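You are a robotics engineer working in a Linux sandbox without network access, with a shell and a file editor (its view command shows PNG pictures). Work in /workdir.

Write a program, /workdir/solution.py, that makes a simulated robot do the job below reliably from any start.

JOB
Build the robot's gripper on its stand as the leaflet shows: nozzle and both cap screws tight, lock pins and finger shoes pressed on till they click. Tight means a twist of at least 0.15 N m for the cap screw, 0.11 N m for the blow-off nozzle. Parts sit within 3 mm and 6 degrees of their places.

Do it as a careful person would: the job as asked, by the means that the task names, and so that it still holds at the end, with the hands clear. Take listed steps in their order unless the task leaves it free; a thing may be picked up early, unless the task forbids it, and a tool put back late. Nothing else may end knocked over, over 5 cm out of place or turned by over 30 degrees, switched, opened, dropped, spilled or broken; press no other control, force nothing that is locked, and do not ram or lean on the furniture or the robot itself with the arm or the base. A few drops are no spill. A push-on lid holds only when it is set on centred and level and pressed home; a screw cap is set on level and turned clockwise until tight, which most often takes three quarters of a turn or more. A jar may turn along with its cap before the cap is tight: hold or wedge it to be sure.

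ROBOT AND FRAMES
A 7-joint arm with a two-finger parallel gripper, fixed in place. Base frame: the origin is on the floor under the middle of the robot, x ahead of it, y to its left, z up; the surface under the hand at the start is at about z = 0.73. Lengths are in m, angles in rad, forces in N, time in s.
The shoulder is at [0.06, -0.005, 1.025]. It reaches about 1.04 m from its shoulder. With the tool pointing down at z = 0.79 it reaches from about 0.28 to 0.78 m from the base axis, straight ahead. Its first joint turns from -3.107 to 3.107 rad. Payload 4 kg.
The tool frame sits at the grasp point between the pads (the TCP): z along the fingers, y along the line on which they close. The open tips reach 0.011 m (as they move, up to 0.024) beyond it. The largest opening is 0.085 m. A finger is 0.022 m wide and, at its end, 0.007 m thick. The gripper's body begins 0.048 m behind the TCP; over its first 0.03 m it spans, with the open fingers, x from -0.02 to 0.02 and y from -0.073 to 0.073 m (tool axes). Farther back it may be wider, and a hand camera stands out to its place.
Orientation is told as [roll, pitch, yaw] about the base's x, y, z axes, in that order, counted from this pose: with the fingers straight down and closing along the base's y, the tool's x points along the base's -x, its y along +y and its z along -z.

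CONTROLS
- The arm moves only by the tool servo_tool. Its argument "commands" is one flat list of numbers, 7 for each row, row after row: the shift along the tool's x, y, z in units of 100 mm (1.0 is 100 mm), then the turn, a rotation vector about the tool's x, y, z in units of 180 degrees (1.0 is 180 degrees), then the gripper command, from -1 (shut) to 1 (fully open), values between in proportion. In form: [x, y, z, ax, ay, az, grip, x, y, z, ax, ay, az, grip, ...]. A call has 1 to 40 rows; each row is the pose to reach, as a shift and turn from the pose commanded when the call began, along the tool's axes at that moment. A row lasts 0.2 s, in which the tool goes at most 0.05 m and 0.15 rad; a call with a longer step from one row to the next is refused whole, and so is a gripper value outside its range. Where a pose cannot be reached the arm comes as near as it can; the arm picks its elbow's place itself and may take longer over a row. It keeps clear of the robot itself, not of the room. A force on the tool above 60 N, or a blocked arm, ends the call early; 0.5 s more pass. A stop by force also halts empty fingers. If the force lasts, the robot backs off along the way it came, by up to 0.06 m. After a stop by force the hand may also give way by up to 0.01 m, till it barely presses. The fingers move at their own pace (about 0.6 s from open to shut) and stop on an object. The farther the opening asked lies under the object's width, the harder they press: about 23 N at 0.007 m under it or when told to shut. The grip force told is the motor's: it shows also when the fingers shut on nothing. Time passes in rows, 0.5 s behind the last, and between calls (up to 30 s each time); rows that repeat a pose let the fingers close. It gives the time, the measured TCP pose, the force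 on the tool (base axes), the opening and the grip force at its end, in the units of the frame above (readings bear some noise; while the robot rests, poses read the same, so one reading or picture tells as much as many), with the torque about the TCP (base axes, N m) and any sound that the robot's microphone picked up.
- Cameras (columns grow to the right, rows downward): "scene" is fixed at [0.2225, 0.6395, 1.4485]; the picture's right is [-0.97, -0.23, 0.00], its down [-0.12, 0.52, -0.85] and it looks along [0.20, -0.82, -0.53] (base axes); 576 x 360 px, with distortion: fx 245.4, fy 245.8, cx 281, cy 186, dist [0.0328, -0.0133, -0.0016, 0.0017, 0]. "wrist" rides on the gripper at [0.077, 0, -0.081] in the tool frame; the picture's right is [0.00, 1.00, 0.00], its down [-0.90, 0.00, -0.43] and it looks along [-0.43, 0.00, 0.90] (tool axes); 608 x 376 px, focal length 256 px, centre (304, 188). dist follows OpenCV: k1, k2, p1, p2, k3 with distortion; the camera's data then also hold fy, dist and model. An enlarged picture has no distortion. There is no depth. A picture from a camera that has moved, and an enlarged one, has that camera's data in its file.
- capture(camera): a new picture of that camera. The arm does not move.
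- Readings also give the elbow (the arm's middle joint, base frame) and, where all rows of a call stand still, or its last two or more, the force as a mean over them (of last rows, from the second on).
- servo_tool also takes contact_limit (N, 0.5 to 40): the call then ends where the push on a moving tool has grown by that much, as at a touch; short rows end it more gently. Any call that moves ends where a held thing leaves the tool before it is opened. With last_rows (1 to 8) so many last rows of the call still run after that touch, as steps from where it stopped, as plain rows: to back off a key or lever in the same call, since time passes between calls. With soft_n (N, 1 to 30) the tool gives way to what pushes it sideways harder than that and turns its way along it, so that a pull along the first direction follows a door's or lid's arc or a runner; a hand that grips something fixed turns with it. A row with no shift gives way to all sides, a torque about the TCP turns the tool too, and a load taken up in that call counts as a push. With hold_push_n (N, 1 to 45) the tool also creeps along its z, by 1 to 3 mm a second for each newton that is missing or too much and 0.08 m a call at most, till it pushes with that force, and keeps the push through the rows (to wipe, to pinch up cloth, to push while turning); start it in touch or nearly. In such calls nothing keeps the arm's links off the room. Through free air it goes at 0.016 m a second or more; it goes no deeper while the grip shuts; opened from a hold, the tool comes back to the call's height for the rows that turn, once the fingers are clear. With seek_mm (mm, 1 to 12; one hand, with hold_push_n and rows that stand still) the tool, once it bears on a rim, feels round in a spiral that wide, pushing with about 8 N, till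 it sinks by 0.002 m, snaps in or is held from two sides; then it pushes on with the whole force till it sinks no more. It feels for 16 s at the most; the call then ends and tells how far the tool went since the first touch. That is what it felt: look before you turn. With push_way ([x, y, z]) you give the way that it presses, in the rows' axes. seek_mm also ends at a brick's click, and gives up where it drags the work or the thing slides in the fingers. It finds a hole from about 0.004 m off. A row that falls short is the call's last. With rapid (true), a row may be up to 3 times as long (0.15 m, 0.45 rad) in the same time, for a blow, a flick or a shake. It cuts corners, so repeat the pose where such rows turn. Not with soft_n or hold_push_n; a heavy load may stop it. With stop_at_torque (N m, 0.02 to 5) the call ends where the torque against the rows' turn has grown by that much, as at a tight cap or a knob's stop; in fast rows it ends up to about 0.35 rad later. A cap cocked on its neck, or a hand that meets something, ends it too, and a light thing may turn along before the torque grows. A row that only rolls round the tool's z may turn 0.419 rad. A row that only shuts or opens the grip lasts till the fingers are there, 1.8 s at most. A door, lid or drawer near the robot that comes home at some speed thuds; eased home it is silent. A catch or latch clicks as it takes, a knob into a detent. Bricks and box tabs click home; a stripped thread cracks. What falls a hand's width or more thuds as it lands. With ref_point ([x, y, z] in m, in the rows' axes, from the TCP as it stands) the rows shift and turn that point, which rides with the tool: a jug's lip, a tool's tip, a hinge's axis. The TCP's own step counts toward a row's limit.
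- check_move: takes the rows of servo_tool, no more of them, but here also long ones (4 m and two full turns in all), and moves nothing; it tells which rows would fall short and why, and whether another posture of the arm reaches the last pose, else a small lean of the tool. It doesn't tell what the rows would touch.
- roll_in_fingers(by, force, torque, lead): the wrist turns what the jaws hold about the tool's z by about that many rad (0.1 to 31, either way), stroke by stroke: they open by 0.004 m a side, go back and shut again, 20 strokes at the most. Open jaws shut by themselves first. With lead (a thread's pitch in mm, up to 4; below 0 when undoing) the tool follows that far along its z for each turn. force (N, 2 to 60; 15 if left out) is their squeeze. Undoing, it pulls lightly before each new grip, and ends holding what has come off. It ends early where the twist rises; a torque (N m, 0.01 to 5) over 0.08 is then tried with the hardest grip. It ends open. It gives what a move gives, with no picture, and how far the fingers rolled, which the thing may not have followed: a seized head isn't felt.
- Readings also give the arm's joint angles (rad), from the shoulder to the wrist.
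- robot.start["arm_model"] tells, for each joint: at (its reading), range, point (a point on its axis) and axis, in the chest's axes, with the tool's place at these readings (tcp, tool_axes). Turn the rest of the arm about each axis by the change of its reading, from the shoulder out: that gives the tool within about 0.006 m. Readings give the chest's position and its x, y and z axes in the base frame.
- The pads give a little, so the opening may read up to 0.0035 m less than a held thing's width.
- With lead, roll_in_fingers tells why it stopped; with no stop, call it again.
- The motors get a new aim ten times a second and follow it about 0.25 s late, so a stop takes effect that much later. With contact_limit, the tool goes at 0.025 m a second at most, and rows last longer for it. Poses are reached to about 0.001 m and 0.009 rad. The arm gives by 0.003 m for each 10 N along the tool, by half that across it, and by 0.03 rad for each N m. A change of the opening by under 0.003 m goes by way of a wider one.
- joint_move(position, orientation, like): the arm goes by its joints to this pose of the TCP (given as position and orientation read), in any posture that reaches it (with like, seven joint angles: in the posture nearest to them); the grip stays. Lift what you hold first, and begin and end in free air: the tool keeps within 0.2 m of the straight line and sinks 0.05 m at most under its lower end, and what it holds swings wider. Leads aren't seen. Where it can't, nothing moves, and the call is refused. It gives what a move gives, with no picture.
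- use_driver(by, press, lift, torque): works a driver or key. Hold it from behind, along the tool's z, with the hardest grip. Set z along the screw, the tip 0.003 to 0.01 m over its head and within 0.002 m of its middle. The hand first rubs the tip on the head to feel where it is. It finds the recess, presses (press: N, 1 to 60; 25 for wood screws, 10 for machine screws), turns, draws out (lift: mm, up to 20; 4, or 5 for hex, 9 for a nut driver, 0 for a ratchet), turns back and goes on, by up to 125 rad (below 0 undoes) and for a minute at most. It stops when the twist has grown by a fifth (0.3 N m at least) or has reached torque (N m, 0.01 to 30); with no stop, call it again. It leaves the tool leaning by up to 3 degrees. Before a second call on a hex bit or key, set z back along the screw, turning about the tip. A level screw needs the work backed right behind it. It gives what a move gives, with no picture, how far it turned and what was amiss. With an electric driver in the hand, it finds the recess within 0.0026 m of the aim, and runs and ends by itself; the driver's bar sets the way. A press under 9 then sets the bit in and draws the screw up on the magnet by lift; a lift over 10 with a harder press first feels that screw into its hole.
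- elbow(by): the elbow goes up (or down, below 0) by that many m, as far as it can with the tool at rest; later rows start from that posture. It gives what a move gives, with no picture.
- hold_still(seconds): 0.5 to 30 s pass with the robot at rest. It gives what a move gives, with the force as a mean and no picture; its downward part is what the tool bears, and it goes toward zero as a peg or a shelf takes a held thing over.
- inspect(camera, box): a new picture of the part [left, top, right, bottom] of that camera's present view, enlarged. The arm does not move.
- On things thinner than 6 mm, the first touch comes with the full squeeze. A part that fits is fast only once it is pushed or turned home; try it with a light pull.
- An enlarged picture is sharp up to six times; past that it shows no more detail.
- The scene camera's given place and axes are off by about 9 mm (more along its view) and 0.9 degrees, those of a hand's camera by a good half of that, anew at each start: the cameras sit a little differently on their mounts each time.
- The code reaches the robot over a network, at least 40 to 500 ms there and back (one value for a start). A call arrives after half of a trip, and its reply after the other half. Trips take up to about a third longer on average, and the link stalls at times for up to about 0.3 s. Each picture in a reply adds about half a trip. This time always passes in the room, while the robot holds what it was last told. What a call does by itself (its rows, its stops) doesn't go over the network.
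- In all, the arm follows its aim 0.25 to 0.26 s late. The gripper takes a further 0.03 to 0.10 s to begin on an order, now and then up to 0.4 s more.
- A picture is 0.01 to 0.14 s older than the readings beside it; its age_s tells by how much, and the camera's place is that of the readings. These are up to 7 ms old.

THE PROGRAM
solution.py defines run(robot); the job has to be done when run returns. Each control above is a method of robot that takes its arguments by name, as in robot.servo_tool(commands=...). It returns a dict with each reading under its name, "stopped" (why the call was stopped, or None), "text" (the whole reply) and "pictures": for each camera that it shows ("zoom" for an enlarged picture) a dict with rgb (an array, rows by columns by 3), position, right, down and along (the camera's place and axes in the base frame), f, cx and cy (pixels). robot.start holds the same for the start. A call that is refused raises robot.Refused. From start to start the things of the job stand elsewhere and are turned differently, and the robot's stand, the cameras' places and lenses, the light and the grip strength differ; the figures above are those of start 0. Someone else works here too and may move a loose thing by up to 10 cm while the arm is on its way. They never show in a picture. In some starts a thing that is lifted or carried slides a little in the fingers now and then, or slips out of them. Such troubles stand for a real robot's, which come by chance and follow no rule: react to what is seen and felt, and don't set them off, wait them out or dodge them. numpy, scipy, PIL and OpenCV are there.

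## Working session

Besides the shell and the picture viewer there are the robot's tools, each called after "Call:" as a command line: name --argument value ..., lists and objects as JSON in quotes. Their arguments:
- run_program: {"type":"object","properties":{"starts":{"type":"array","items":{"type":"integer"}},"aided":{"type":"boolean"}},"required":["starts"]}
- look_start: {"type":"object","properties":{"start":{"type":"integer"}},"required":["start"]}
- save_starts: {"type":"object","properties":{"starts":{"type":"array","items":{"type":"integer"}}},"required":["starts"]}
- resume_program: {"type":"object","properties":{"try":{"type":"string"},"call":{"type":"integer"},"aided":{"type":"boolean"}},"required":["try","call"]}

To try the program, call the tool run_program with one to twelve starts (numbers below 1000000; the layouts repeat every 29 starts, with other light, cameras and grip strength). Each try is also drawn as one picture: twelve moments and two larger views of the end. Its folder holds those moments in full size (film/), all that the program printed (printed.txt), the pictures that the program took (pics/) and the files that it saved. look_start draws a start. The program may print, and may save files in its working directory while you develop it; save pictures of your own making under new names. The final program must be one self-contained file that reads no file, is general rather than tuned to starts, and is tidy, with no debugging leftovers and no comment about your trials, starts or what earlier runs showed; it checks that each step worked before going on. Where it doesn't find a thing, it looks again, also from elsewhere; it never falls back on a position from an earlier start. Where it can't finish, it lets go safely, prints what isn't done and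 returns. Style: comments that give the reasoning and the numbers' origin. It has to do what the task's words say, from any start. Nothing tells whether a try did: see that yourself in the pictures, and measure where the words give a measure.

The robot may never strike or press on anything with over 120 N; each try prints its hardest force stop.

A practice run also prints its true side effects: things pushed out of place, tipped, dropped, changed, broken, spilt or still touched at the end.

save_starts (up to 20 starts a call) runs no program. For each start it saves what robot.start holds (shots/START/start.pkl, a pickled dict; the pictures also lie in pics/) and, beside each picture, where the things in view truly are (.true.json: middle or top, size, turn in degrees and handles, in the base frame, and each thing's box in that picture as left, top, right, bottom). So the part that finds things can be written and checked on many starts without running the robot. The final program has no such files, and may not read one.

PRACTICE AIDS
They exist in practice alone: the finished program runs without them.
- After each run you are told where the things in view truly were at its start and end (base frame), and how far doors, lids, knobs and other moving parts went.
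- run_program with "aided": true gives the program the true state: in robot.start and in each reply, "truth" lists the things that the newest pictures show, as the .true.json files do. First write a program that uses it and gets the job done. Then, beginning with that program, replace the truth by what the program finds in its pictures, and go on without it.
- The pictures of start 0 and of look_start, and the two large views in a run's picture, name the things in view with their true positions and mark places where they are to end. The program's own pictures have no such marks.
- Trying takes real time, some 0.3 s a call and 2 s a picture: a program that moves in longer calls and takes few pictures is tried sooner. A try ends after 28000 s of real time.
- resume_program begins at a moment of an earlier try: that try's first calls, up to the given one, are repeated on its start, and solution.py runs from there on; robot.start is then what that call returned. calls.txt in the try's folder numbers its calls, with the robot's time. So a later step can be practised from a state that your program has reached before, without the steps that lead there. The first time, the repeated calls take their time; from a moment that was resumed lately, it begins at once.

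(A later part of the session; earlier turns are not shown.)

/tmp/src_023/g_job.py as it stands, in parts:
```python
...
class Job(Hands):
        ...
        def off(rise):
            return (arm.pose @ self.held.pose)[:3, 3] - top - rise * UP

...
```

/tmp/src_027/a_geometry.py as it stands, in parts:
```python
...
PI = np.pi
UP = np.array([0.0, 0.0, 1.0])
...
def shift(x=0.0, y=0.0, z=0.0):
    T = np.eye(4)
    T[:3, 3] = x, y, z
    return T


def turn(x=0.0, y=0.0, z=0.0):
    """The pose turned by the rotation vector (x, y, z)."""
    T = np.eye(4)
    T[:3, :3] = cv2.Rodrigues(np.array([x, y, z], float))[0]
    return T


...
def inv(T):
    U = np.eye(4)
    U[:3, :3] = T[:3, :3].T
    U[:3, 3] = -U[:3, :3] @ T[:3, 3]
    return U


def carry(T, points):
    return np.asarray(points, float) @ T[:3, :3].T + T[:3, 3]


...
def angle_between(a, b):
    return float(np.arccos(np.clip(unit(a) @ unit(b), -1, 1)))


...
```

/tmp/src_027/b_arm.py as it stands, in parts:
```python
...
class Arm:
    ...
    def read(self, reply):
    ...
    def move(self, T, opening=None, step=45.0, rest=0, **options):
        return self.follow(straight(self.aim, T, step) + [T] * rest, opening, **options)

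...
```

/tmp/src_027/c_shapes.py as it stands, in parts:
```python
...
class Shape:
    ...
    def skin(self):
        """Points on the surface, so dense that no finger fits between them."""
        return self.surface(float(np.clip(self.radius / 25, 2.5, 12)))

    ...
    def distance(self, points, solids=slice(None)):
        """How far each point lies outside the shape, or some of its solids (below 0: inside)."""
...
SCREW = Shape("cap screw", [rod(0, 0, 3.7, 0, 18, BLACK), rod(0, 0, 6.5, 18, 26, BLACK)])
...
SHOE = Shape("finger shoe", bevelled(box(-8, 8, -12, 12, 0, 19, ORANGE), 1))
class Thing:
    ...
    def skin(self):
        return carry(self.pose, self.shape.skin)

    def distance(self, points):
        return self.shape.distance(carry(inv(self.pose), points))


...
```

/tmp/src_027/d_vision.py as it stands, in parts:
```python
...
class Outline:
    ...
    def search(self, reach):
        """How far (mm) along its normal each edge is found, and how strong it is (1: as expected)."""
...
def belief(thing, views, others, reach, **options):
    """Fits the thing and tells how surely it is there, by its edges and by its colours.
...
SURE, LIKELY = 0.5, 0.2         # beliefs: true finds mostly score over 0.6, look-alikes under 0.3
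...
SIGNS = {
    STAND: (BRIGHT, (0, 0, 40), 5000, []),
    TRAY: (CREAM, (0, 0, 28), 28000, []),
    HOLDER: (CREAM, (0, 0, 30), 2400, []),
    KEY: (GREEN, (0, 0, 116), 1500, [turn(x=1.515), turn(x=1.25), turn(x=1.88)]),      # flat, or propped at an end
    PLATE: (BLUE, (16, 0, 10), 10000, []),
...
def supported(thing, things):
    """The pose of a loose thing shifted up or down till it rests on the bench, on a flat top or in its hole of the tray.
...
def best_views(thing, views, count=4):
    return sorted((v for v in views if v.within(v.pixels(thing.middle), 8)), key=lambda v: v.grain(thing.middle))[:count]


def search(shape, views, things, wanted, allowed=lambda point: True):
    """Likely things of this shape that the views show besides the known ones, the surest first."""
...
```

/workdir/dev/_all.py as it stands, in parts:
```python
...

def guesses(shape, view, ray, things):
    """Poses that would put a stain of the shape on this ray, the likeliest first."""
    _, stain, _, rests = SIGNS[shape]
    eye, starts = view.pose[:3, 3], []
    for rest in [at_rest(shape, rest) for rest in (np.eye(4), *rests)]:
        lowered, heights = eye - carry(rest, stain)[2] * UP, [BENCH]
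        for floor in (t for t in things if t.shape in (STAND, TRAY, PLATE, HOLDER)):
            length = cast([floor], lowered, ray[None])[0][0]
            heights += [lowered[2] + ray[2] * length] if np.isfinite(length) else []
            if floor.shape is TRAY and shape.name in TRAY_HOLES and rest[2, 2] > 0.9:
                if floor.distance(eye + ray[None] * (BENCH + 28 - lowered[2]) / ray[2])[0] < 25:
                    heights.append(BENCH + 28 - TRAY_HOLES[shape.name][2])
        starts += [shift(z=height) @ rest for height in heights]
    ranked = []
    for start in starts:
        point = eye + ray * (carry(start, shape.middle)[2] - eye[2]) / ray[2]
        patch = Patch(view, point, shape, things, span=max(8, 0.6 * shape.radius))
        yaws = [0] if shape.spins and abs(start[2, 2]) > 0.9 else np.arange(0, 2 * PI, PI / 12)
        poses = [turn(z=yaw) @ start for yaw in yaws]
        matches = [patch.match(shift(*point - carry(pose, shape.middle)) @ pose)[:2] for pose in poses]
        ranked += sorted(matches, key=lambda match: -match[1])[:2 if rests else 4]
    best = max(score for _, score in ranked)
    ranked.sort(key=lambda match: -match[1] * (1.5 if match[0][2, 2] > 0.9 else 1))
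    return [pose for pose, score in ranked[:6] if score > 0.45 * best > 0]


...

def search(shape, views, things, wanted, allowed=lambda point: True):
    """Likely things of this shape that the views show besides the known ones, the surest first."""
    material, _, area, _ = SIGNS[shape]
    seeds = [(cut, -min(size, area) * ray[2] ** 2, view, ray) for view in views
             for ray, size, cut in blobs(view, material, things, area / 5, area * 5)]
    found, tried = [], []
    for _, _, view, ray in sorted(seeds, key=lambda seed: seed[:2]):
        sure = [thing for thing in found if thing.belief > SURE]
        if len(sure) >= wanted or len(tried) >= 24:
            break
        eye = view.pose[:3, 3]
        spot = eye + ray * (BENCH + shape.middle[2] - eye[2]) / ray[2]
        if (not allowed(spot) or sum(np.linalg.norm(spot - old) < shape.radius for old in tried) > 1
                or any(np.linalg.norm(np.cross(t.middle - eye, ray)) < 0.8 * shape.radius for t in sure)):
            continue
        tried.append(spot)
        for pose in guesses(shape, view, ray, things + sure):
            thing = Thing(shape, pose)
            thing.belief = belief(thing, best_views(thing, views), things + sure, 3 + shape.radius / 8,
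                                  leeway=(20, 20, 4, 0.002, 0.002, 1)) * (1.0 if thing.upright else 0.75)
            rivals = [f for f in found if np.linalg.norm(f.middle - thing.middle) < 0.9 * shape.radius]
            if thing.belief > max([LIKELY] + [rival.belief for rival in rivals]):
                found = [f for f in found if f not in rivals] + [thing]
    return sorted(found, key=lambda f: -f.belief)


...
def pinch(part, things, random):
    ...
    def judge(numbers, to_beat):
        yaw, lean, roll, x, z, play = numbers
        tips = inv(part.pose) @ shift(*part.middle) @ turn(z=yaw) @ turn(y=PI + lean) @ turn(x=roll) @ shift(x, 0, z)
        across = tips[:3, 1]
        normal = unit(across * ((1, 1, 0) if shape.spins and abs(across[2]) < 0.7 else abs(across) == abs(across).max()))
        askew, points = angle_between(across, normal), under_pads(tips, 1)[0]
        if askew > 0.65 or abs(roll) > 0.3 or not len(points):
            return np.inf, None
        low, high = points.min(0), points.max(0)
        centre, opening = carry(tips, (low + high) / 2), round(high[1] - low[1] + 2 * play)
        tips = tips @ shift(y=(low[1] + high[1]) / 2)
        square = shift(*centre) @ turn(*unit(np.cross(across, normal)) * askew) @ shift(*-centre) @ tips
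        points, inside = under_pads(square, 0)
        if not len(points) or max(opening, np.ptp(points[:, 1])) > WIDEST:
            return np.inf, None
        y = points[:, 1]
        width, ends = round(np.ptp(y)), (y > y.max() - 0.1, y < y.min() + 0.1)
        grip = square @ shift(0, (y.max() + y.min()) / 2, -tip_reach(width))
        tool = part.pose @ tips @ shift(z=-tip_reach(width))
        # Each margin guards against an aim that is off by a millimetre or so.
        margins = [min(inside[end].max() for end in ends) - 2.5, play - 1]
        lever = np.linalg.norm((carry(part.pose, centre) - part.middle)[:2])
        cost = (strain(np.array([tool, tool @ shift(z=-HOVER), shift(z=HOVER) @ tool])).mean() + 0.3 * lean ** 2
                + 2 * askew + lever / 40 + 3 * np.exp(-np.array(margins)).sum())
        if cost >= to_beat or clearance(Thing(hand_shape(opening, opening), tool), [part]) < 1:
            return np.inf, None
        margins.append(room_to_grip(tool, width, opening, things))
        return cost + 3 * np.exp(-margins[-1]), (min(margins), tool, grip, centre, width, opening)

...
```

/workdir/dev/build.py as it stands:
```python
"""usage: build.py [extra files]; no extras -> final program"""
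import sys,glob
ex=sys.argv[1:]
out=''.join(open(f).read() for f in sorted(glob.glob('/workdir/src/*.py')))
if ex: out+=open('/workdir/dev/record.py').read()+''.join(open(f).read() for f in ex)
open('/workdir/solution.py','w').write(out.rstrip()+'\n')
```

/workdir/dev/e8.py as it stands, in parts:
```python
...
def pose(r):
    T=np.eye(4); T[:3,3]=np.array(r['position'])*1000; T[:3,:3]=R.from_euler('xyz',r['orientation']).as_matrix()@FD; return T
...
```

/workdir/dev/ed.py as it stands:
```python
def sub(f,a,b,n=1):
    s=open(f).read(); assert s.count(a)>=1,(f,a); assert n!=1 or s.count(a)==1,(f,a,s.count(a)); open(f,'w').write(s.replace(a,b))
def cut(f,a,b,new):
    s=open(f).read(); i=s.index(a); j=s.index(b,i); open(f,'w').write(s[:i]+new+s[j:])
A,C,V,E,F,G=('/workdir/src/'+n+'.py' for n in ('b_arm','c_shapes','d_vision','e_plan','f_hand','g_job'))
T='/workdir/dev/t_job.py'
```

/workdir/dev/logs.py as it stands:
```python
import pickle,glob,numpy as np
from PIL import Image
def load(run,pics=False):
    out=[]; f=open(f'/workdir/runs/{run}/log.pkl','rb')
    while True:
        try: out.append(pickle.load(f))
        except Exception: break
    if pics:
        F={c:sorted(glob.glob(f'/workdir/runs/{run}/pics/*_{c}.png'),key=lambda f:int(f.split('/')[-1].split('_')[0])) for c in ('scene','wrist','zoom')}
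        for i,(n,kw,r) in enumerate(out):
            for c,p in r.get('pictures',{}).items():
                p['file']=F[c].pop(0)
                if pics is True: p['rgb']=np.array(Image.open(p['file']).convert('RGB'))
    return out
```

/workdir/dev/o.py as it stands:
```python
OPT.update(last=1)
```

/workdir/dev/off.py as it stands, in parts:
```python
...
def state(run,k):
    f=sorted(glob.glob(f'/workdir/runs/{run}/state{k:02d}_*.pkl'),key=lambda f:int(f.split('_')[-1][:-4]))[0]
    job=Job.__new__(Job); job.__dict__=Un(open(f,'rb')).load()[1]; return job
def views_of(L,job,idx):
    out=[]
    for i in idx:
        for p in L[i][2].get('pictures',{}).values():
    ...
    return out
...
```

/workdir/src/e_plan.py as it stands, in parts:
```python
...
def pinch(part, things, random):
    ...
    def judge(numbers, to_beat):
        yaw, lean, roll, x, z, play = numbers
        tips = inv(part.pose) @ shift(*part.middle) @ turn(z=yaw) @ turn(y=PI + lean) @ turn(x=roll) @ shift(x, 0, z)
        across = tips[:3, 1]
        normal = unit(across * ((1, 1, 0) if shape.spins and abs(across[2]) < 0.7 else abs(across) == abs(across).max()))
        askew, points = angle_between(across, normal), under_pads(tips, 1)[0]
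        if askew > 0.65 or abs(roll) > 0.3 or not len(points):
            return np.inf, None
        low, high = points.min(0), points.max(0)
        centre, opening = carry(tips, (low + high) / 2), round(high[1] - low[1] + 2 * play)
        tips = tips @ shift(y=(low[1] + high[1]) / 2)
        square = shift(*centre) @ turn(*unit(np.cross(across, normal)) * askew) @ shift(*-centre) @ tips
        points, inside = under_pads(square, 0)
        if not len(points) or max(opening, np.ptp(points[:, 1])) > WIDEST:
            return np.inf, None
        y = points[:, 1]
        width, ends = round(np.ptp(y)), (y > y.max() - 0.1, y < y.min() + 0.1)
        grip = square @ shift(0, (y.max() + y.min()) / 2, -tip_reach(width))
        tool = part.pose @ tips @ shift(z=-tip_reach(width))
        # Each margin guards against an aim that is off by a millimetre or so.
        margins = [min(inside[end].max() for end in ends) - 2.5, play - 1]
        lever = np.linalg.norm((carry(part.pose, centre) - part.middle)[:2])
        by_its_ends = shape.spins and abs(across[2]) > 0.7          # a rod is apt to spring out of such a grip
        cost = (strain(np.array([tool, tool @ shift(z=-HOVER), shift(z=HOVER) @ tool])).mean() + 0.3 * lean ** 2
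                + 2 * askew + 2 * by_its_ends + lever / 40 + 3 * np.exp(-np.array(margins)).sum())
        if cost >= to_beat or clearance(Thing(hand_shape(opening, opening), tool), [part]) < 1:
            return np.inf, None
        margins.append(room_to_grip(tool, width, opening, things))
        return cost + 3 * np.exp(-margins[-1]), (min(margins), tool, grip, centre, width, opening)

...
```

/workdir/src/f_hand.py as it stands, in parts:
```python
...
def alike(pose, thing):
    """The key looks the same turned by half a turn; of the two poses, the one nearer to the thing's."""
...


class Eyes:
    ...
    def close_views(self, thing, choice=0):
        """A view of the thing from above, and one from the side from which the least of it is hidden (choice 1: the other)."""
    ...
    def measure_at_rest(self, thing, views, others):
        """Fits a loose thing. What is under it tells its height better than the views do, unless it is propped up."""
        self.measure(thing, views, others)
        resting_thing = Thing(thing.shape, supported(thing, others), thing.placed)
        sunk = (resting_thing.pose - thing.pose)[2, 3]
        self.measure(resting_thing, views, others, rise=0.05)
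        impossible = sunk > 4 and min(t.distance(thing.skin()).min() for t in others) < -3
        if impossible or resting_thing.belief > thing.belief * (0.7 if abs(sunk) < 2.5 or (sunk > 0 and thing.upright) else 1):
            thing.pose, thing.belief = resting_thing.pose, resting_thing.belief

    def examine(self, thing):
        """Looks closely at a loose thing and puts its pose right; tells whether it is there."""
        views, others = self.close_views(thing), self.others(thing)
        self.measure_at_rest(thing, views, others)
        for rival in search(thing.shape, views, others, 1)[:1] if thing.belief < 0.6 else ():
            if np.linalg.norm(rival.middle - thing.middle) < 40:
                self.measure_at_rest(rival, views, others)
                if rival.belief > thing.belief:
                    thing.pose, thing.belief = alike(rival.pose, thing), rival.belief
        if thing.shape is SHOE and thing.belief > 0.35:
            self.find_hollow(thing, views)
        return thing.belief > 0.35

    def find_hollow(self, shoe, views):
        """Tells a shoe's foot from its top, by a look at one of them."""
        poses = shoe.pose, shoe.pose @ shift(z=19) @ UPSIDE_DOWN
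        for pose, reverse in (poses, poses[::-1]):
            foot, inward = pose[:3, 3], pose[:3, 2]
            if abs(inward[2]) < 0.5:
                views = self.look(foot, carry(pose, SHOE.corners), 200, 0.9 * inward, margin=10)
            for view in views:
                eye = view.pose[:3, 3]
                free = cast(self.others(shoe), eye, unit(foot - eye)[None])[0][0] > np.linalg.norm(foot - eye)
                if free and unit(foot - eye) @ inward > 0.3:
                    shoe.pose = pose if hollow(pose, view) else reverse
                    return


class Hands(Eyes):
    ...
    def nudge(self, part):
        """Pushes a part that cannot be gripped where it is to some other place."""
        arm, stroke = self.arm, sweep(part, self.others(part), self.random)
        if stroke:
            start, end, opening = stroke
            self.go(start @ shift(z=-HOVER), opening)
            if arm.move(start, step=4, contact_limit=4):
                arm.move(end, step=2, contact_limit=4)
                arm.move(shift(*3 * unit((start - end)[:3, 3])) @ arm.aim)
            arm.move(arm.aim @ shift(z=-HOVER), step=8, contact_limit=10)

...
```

```bash
cd /workdir; cat dev/off.py; cat dev/pic.py; python3 dev/pic.py /tmp/m.png 028_start83:126 028_start83:128 028_start83:223 028_start83:225
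```

```text
"""offline: source + a run's state + its pictures"""
import os; os.environ['OMP_NUM_THREADS']='1'
import sys,glob; sys.path.insert(0,'/workdir/dev')
import logs
from PIL import Image
exec(''.join(open(f).read() for f in sorted(glob.glob('/workdir/src/*.py')))+open('/workdir/dev/record.py').read()+open('/workdir/dev/t_job.py').read())
REC=None
np.set_printoptions(suppress=True,precision=2,linewidth=200)
def state(run,k):
    f=sorted(glob.glob(f'/workdir/runs/{run}/state{k:02d}_*.pkl'),key=lambda f:int(f.split('_')[-1][:-4]))[0]
    job=Job.__new__(Job); job.__dict__=Un(open(f,'rb')).load()[1]; return job
def views_of(L,job,idx):
    out=[]
    for i in idx:
        for p in L[i][2].get('pictures',{}).values():
            q=dict(p,rgb=np.array(Image.open(p['file']).convert('RGB'))); v=View(q,job.camera,L[i][2].get('gripper_width',.085)*1000); v.i=i; out.append(v)
    return out
def drawn(view,things,size=None):
    im=view.rgb.copy()
    for t in things:
        o=Outline(t,view,[])
        for u,v in view.pixels(carry(t.pose,o.points)): cv2.circle(im,(int(round(u)),int(round(v))),1,(255,0,255),-1)
    return im
"""pic.py out run:call run:call ... -> montage of the pictures of these calls"""
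import sys; sys.path.insert(0,'/workdir/dev')
from logs import *
import cv2
ims=[]; C={}
for a in sys.argv[2:]:
    run,k=a.split(':'); L=C.get(run) or load(run,'names'); C[run]=L
    for p in L[int(k)][2].get('pictures',{}).values():
        im=cv2.imread(p['file']); s=min(400/im.shape[1],330/im.shape[0]); im=cv2.resize(im,None,fx=s,fy=s,interpolation=cv2.INTER_AREA if s<1 else cv2.INTER_CUBIC)
        c=np.zeros((330,400,3),np.uint8); c[:im.shape[0],:im.shape[1]]=im; cv2.putText(c,a.split('start')[-1],(4,16),0,0.55,(0,255,255),1); ims.append(c)
n=min(len(ims),3 if len(ims)!=4 else 2); ims+=[ims[0]*0]*(-len(ims)%n)
cv2.imwrite(sys.argv[1],np.vstack([np.hstack(ims[i:i+n]) for i in range(0,len(ims),n)]))
```

View /tmp/m.png

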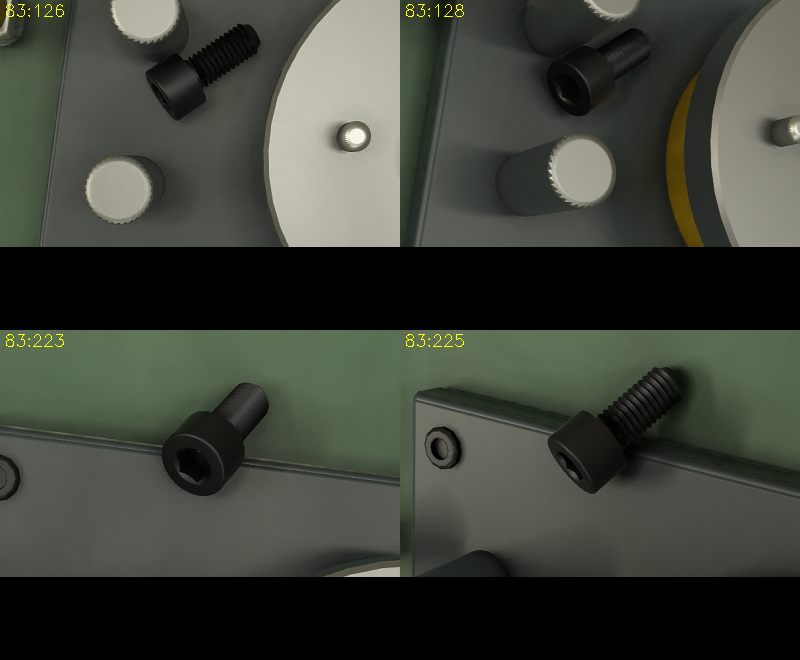

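```bash
cd /workdir; cat > /tmp/e.py <<'EOF'
exec(open('/workdir/dev/ed.py').read())
sub(V,'''def guesses(shape, view, ray, things):
    """Poses that would put a stain of the shape on this ray, the likeliest first."""
    _, stain, _, rests = SIGNS[shape]
''','''def buried(thing, things):
    """Whether a pose is impossible, since it has the thing sunk into what it should rest on."""
    sunk = (supported(thing, things) - thing.pose)[2, 3]
    return sunk > 4 and min((t.distance(thing.skin()).min() for t in things), default=0) < -3


def guesses(shape, view, ray, things, propped):
    """Poses that would put a stain of the shape on this ray, the likeliest first. A rod may be propped on an edge."""
    _, stain, _, rests = SIGNS[shape]
    rests = rests + [turn(y=PI / 4), turn(y=3 * PI / 4)] * (propped and shape.spins)
''')
sub(V,"for pose, score in ranked[:6] if","for pose, score in ranked[:12 if propped else 6] if")
sub(V,"def search(shape, views, things, wanted, allowed=lambda point: True):","def search(shape, views, things, wanted, allowed=lambda point: True, propped=False):")
sub(V,'''        for pose in guesses(shape, view, ray, things + sure):
            thing = Thing(shape, pose)
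            thing.belief = belief(thing, best_views(thing, views), things + sure, 3 + shape.radius / 8,
                                  leeway=(20, 20, 4, 0.002, 0.002, 1)) * (1.0 if thing.upright else 0.75)
            rivals = [f for f in found if np.linalg.norm(f.middle - thing.middle) < 0.9 * shape.radius]
            if thing.belief > max([LIKELY] + [rival.belief for rival in rivals]):
''','''        for pose in guesses(shape, view, ray, things + sure, propped):
            thing, tilt = Thing(shape, pose), 0.1 if propped and abs(pose[2, :3]).max() < 0.9 else 0.002
            thing.belief = belief(thing, best_views(thing, views), things + sure, 3 + shape.radius / 8,
                                  leeway=(20, 20, 4, tilt, tilt, 1)) * (1.0 if thing.upright else 0.75)
            rivals = [f for f in found if np.linalg.norm(f.middle - thing.middle) < 0.9 * shape.radius]
            if thing.belief > max([LIKELY] + [rival.belief for rival in rivals]) and not buried(thing, things):
''')
sub(F,'''        impossible = sunk > 4 and min(t.distance(thing.skin()).min() for t in others) < -3
        if impossible or resting_thing.belief > thing.belief * (0.7 if abs(sunk) < 2.5 or (sunk > 0 and thing.upright) else 1):
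''','''        handicap = 0.7 if abs(sunk) < 2.5 or (sunk > 0 and thing.upright) else 1
        if buried(thing, others) or resting_thing.belief > thing.belief * handicap:
''')
sub(F,"search(thing.shape, views, others, 1)[:1] if thing.belief < 0.6","search(thing.shape, views, others, 1, propped=True)[:1] if thing.belief < 0.6")
sub(E,'''        if askew > 0.65 or abs(roll) > 0.3 or not len(points):
''','''        by_its_ends = shape.spins and abs(across[2]) > 0.7          # a rod is apt to spring out of such a grip
        if askew > 0.65 or abs(roll) > 0.3 or by_its_ends or not len(points):
''')
sub(E,'''        by_its_ends = shape.spins and abs(across[2]) > 0.7          # a rod is apt to spring out of such a grip
        cost''','''        cost''')
sub(E,"+ 2 * askew + 2 * by_its_ends + lever","+ 2 * askew + lever")
sub(E,"(1, 1, 0) if shape.spins and abs(across[2]) < 0.7 else","(1, 1, 0) if shape.spins else")
sub(F,"arm.move(end, step=2, contact_limit=4)","arm.move(end, step=2, contact_limit=8)")
EOF
python3 /tmp/e.py; cat > dev/q7.py <<'EOF'
exec(open('/workdir/dev/off.py').read())
for run,sets in (('028_start83',([126,128],[223,225],[283,285],[140,142])),('028_start141',([74,76],[146,149],))):
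  L=logs.load(run,'names'); job=state(run,1)
  part=min((t for t in job.loose if t.shape is SCREW),key=lambda t:np.linalg.norm(carry(inv(job.stand.pose),t.middle)[:2]-(-59,-6)))
  for idx in sets:
    V=views_of(L,job,range(idx[0],idx[1]+1)); job.close_views=lambda t,c=0:V
    tr=[x for x in L[V[-1].i][2]['truth'] if 'screw' in x['name']]
    c=np.array(tr[0]['centre'])*1000
    part.pose=shift(*c+(5,3,-10)); t0=time.time()
    print(run,idx,job.examine(part),round(part.belief,2),part.middle-c,np.degrees(angle_between(part.pose[:3,2],UP)),tr[0]['tilt'],time.time()-t0)
EOF
python3 dev/q7.py
```

```text
028_start83 [126, 128] True 0.77 [-0.78  0.83  1.55] 84.93128462979988 80 3.760033130645752
028_start83 [223, 225] True 0.73 [-0.82  0.67  1.21] 39.771704661811214 45 3.0309336185455322
028_start83 [283, 285] True 0.7 [-0.79  0.63  1.27] 39.66967702243203 45 3.1129956245422363
028_start83 [140, 142] True 0.84 [-0.85  0.44  0.78] 78.56535744726497 80 4.31465220451355
028_start141 [74, 76] True 0.83 [-1.08 -0.26  1.48] 80.86673961929681 80 4.34003472328186
028_start141 [146, 149] True 0.56 [-9.61  1.84  8.41] 136.8569378829688 79 2.339116096496582
```

```bash
cd /workdir; cat > /tmp/e.py <<'EOF'
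exec(open('/workdir/dev/ed.py').read())
cut(F,'    def examine(self','    def find_hollow','''    def examine(self, thing):
        """Looks closely at a loose thing and puts its pose right; tells whether it is there."""
        others = self.others(thing)
        for _ in range(2):
            aim, views = thing.middle, self.close_views(thing)
            self.measure_at_rest(thing, views, others)
            for rival in search(thing.shape, views, others, 1, propped=True)[:1] if thing.belief < 0.6 else ():
                if np.linalg.norm(rival.middle - thing.middle) < 40:
                    self.measure_at_rest(rival, views, others)
                    if rival.belief > thing.belief:
                        thing.pose, thing.belief = alike(rival.pose, thing), rival.belief
            if np.linalg.norm(thing.middle - aim) < 12:     # else the views may have cut it off
                break
        if thing.shape is SHOE and thing.belief > 0.35:
            self.find_hollow(thing, views)
        return thing.belief > 0.35

''')
EOF
python3 /tmp/e.py; ls dev; head -5 dev/v*.py | cut -c1-220 | head -80; ls runs | tail -60 | tr '\n' ' '
```

```text
_all.py
base.py
build.py
c1.py
cal.pkl
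cal0.py
col.npy
common.py
d0.npy
e1.py
e2.py
e3.py
e4.py
e5.py
e6.py
e7.py
e8.py
e9.py
ed.py
k0.py
k1.py
logs.py
m1.py
m2.py
m3.py
m4.py
meas.py
mock.py
mont.py
o.py
off.py
p1.py
p2.py
p3.py
p4.py
p5.py
pic.py
prof.py
q1.py
q2.py
q3.py
q5.py
q6.py
q7.py
record.py
show.py
stats.py
t_air.py
t_job.py
t_k1.py
t_k2.py
t_q.py
t_survey.py
tile.py
tr.sh
u1.py
u2.py
v1.py
v10.py
v2.py
v3.py
v4.py
v5.py
v6.py
v7.py
v8.py
v9.py
==> dev/v1.py <==
from common import *
import time,pickle
ims=[]; CAL={}
for s in STARTS:
    L=load(f'016_start{s}',True); TH=true_things(L); cam,V=views_of(L); t0=time.time()

==> dev/v10.py <==
from common import *
import pickle,json
CAL=pickle.load(open('/workdir/dev/cal.pkl','rb')); ims=[]
for s in (6,7,20,24,25,28):
    L=load(f'016_start{s}',True); TH=true_things(L); cam,V=views_of(L); cam.error=CAL[s]

==> dev/v2.py <==
from common import *
import time,pickle
CAL=pickle.load(open('/workdir/dev/cal.pkl','rb'))
for s in (6,23,28,22):
    L=load(f'016_start{s}',True); TH=true_things(L); cam,V=views_of(L); cam.error=CAL[s]

==> dev/v3.py <==
from common import *
import time,pickle
CAL=pickle.load(open('/workdir/dev/cal.pkl','rb'))
for s in [int(a) for a in sys.argv[1:]] or STARTS:
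    L=load(f'016_start{s}',True); TH=true_things(L); cam,V=views_of(L); t0=time.time()

==> dev/v4.py <==
from common import *
import pickle
CAL=pickle.load(open('/workdir/dev/cal.pkl','rb'))
shape=globals()[sys.argv[1]]; ims=[]; h=int(sys.argv[2]); z=int(sys.argv[3])
for s in [int(a) for a in sys.argv[4:]] or STARTS:

==> dev/v5.py <==
from common import *
import pickle
CAL=pickle.load(open('/workdir/dev/cal.pkl','rb')); ims=[]
for a in sys.argv[1:]:
    n,s=a.split(':'); shape=globals()[n]; s=int(s)

==> dev/v6.py <==
from common import *
import pickle,json
D=pickle.load(open('/workdir/runs/009_start0/D.pkl','rb'))
T=[t for c in ('scene','wrist') for t in json.load(open(f'/workdir/shots/0/pics/000_{c}.true.json'))['things']]
TH=true_things([(0,0,{'truth':T})])

==> dev/v7.py <==
exec(open('v6.py').read().split('ims=[]')[0])
def opt(make,p,vs,t0,K,steps=(1,.5,.25)):
    def sc(p):
        t=Thing(make(*p),t0.pose.copy()); return fit(t,vs,K,3,(20,20,.05,.002,.002,1)),t
    best,t=sc(p)

==> dev/v8.py <==
from common import *
import json
ims=[]
for s in range(29):
    ims.append(np.array(Image.open(f'/workdir/shots/{s}/pics/000_scene.png').convert('RGB'))[110:360,20:340].copy()); cv2.putText(ims[-1],str(s),(2,14),0,.55,(255,0,255),2)

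==> dev/v9.py <==
from common import *
import pickle,json
CAL=pickle.load(open('/workdir/dev/cal.pkl','rb')); ims=[]
for s,sh,cond in ((28,PIN,lambda t:t.centre[2]>752),(20,DOWEL,lambda t:t.tilt>5),(7,SENSOR,lambda t:t.tilt>5),(6,PIN,lambda t:t.tilt>5),(25,SCREW,lambda t:t.tilt>5),(23,SCREW,lambda t:t.centre[2]>750)):
    L=load(f'016_start{s}',True); TH=true_things(L); cam,V=views_of(L); cam.error=CAL[s]
015_start9 016_start20 016_start21 016_start22 016_start23 016_start24 016_start25 016_start27 016_start28 016_start6 016_start7 016_start8 016_start9 017_start1 017_start18 017_start3 018_start1 018_start3 019_start1 019_start3 020_start0 020_start10 020_start21 020_start3 020_start6 021_start3 022_start1 022_start16 022_start3 022_start9 023_start0 023_start1 023_start10 023_start13 023_start16 023_start2 023_start20 023_start26 023_start4 023_start6 023_start7 023_start9 024_start0 025_start0 026_start0 027_start32 027_start34 027_start37 027_start39 027_start40 027_start43 027_start47 027_start51 027_start53 027_start54 027_start56 027_start57 028_start112 028_start141 028_start83 
```

```bash
cd /workdir; echo "OPT.update(cap=3200,troubles=9)" > dev/o.py; python3 dev/build.py dev/t_job.py dev/o.py; cat dev/v3.py | cut -c1-250; (timeout 500 python3 dev/mock.py 3 2>&1 | tail -8 | cut -c1-250)
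```

```text
from common import *
import time,pickle
CAL=pickle.load(open('/workdir/dev/cal.pkl','rb'))
for s in [int(a) for a in sys.argv[1:]] or STARTS:
    L=load(f'016_start{s}',True); TH=true_things(L); cam,V=views_of(L); t0=time.time()
    cam.error=CAL[s]; K=[Thing(STAND,TH[0].pose)]; fit(K[0],V[1:7],[],4,(20,20,5,.002,.002,1)); off=K[0].middle-TH[0].middle
    lf=find_leaflet(V,K[0],K); g=[t for t in TH if t.shape is LEAFLET][0]; print(s,f'leaflet {lf.belief:.2f}',(inv(g.pose)@lf.pose)[:3,3].round(),end=''); K.append(lf)
    for shape,n in ((TRAY,1),(KEY,1),(HOLDER,1),(PLATE,1),(BODY,1),(NOZZLE,1),(SHOE,2),(SENSOR,2),(PIN,2),(FINGER,2),(SCREW,2),(DOWEL,2)):
        f=search(shape,V,K,n,lambda p:np.linalg.norm((p-SHOULDER)[:2])<1000); o=''
        for i,t in enumerate(f[:n+1]):
            b=t.belief; g=min((g for g in TH if g.shape is shape),key=lambda g:np.linalg.norm(g.centre-t.middle)); d=t.middle-g.centre-off
            tl=np.degrees(angle_between(t.pose[:3,2],UP)); dy=0 if shape.spins else np.degrees(heading(inv(g.pose)@t.pose)); dy=(dy+90)%180-90 if shape in (SHOE,KEY,HOLDER) else dy
            bad=np.linalg.norm(d)>4 or abs(tl-g.tilt)>12 or abs(dy)>5
            if i<n and not bad: o+=f' {b*100:.0f}'
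            else: o+=f" [{'WRONG' if i<n else 'extra'} {b:.2f} {d.round()} tilt {tl:.0f}/{g.tilt} dy {dy:.0f}]"
        K+=[t for t in f[:n] if t.belief>0.3]; print(f" {shape.name.split()[-1]}{o}{' MISSING' if len(f)<n else ''}",end='')
    print(f' ({time.time()-t0:.0f}s)',flush=True)
547 calls, cpu 223
```

```bash
cd /workdir/dev; cat common.py | head -12 | cut -c1-200; (python3 v3.py 6 7 8 9 20 21 > /tmp/v3a.txt 2>&1 & python3 v3.py 22 23 24 25 27 28 > /tmp/v3b.txt 2>&1; wait); cat /tmp/v3a.txt /tmp/v3b.txt | cut -c1-700
```

```text
import sys,glob,types,numpy as np
sys.path.insert(0,'/workdir/dev')
from logs import load
from PIL import Image
exec(compile(''.join(open(f).read() for f in sorted(glob.glob('/workdir/src/*.py'))),'/workdir/dev/_all.py','exec'),globals())
open('/workdir/dev/_all.py','w').write(''.join(open(f).read() for f in sorted(glob.glob('/workdir/src/*.py'))))
np.set_printoptions(suppress=True,precision=2,linewidth=170)
TS={'plate':(PLATE,(15.5,0,7)),'body':(BODY,(0,-10.5,26)),'finger':(FINGER,(0,0,28)),'pin':(PIN,(0,0,17.5)),'sensor':(SENSOR,(0,0,21.5)),'dowel':(DOWEL,(0,0,13)),'screw':(SCREW,(0,0,13)),'nozzle':(NOZ
STARTS=(6,7,8,9,20,21,22,23,24,25,27,28)
def true_things(L):
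    o={}
    for n,k,r in L:
6 leaflet 0.70 [-1. -1. -0.] tray 73 key 83 holder 81 plate 85 body 74 nozzle 87 shoe 76 75 sensor 84 80 pin 91 58 finger 85 85 screw 86 79 dowel 72 71 (39s)
7 leaflet 0.77 [ 1. -1. -0.] tray 66 key 68 holder 69 plate 68 body 65 nozzle 93 shoe 79 76 sensor 71 32 pin 76 72 finger 83 80 screw 82 MISSING dowel 77 61 (80s)
8 leaflet 0.78 [0. 1. 0.] tray 56 key 72 holder 73 plate 81 body 59 nozzle 90 shoe 78 72 sensor 85 76 pin 88 57 finger 86 78 screw 76 76 dowel 62 59 (57s)
9 leaflet 0.59 [-1.  1.  1.] tray 55 key 75 holder 77 [extra 0.37 [ 104. -193.    6.] tilt 0/0 dy -14] plate 65 body 73 nozzle [WRONG 0.85 [1. 0. 4.] tilt 0/0 dy 0] shoe 79 71 sensor 76 66 pin 63 60 finger 87 83 screw 77 64 dowel 70 66 (49s)
20 leaflet 0.51 [-45.  -1.  -1.] tray 60 key 86 holder 75 [extra 0.30 [ -63. -210.    5.] tilt 0/0 dy -14] plate 73 body 63 nozzle 76 shoe 72 61 sensor 79 70 pin 65 64 finger 69 62 screw 77 71 dowel 85 MISSING (70s)
21 leaflet 0.65 [-1.  0.  0.] tray 56 key 83 holder 83 plate 85 body 70 nozzle 89 shoe 72 68 sensor 75 72 pin 69 62 finger 86 72 screw 71 67 dowel 88 55 (56s)
22 leaflet 0.78 [-1.  1.  1.] tray 66 key 80 holder 85 plate 84 body 71 nozzle 89 shoe 81 79 sensor 71 46 pin 88 83 finger 90 88 screw 85 70 dowel 70 57 (38s)
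23 leaflet 0.45 [ 0. -0. -0.] tray 54 key 77 holder 71 plate 66 body 60 nozzle [WRONG 0.53 [ 3. -0. 11.] tilt 0/0 dy 0] shoe 60 58 sensor 86 66 pin 72 60 finger 87 69 screw 61 MISSING dowel 56 56 (46s)
24 leaflet 0.74 [-2.  1.  0.] tray 54 key 70 holder 84 plate 82 body 80 nozzle 77 shoe 72 64 sensor 87 76 pin 81 76 finger 78 72 screw 79 66 dowel 59 48 (75s)
25 leaflet 0.75 [-1. -1. -0.] tray 67 key 79 holder 63 plate 86 body 81 nozzle 95 shoe 83 78 sensor 80 79 pin 87 75 finger 82 80 screw 80 60 dowel 76 75 (54s)
27 leaflet 0.72 [-0.  0. -0.] tray 64 key 78 holder 78 plate 76 body 64 nozzle [WRONG 0.62 [2. 0. 6.] tilt 0/0 dy 0] shoe 76 74 sensor 71 41 pin 89 84 finger 85 74 screw 86 72 dowel 74 67 (60s)
28 leaflet 0.75 [ 2. -0.  0.] tray 67 key 58 holder 79 plate 83 body 67 nozzle 95 shoe 81 80 sensor 72 69 pin 78 70 finger 86 80 screw 91 47 dowel 74 58 (71s)
```

```bash
cd /workdir/dev; sed 's/^CAL=/buried=lambda *a:False\nCAL=/' v3.py > v3n.py; (python3 v3n.py 7 9 > /tmp/v3a.txt 2>&1 & python3 v3n.py 20 23 > /tmp/v3b.txt 2>&1; wait); cat /tmp/v3a.txt /tmp/v3b.txt | cut -c1-700
```

```text
7 leaflet 0.77 [ 1. -1. -0.] tray 66 key 68 holder 69 plate 68 body 65 nozzle 93 shoe 79 76 sensor 71 32 pin 76 72 finger 83 80 screw 82 MISSING dowel 77 61 (98s)
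9 leaflet 0.59 [-1.  1.  1.] tray 55 key 75 holder 77 [extra 0.37 [ 104. -193.    6.] tilt 0/0 dy -14] plate 65 body 73 nozzle [WRONG 0.85 [1. 0. 4.] tilt 0/0 dy 0] shoe 79 71 sensor 76 66 pin 63 60 finger 87 83 screw 77 64 dowel 70 66 (41s)
20 leaflet 0.51 [-45.  -1.  -1.] tray 60 key 86 holder 75 [extra 0.30 [ -63. -210.    5.] tilt 0/0 dy -14] plate 73 body 63 nozzle 76 shoe 72 61 sensor 79 70 pin 65 64 finger 69 62 screw 77 71 dowel 85 MISSING (65s)
23 leaflet 0.45 [ 0. -0. -0.] tray 54 key 77 holder 71 plate 66 body 60 nozzle [WRONG 0.53 [ 3. -0. 11.] tilt 0/0 dy 0] shoe 60 58 sensor 86 66 pin 72 60 finger 87 69 screw 61 MISSING dowel 56 56 (61s)
```

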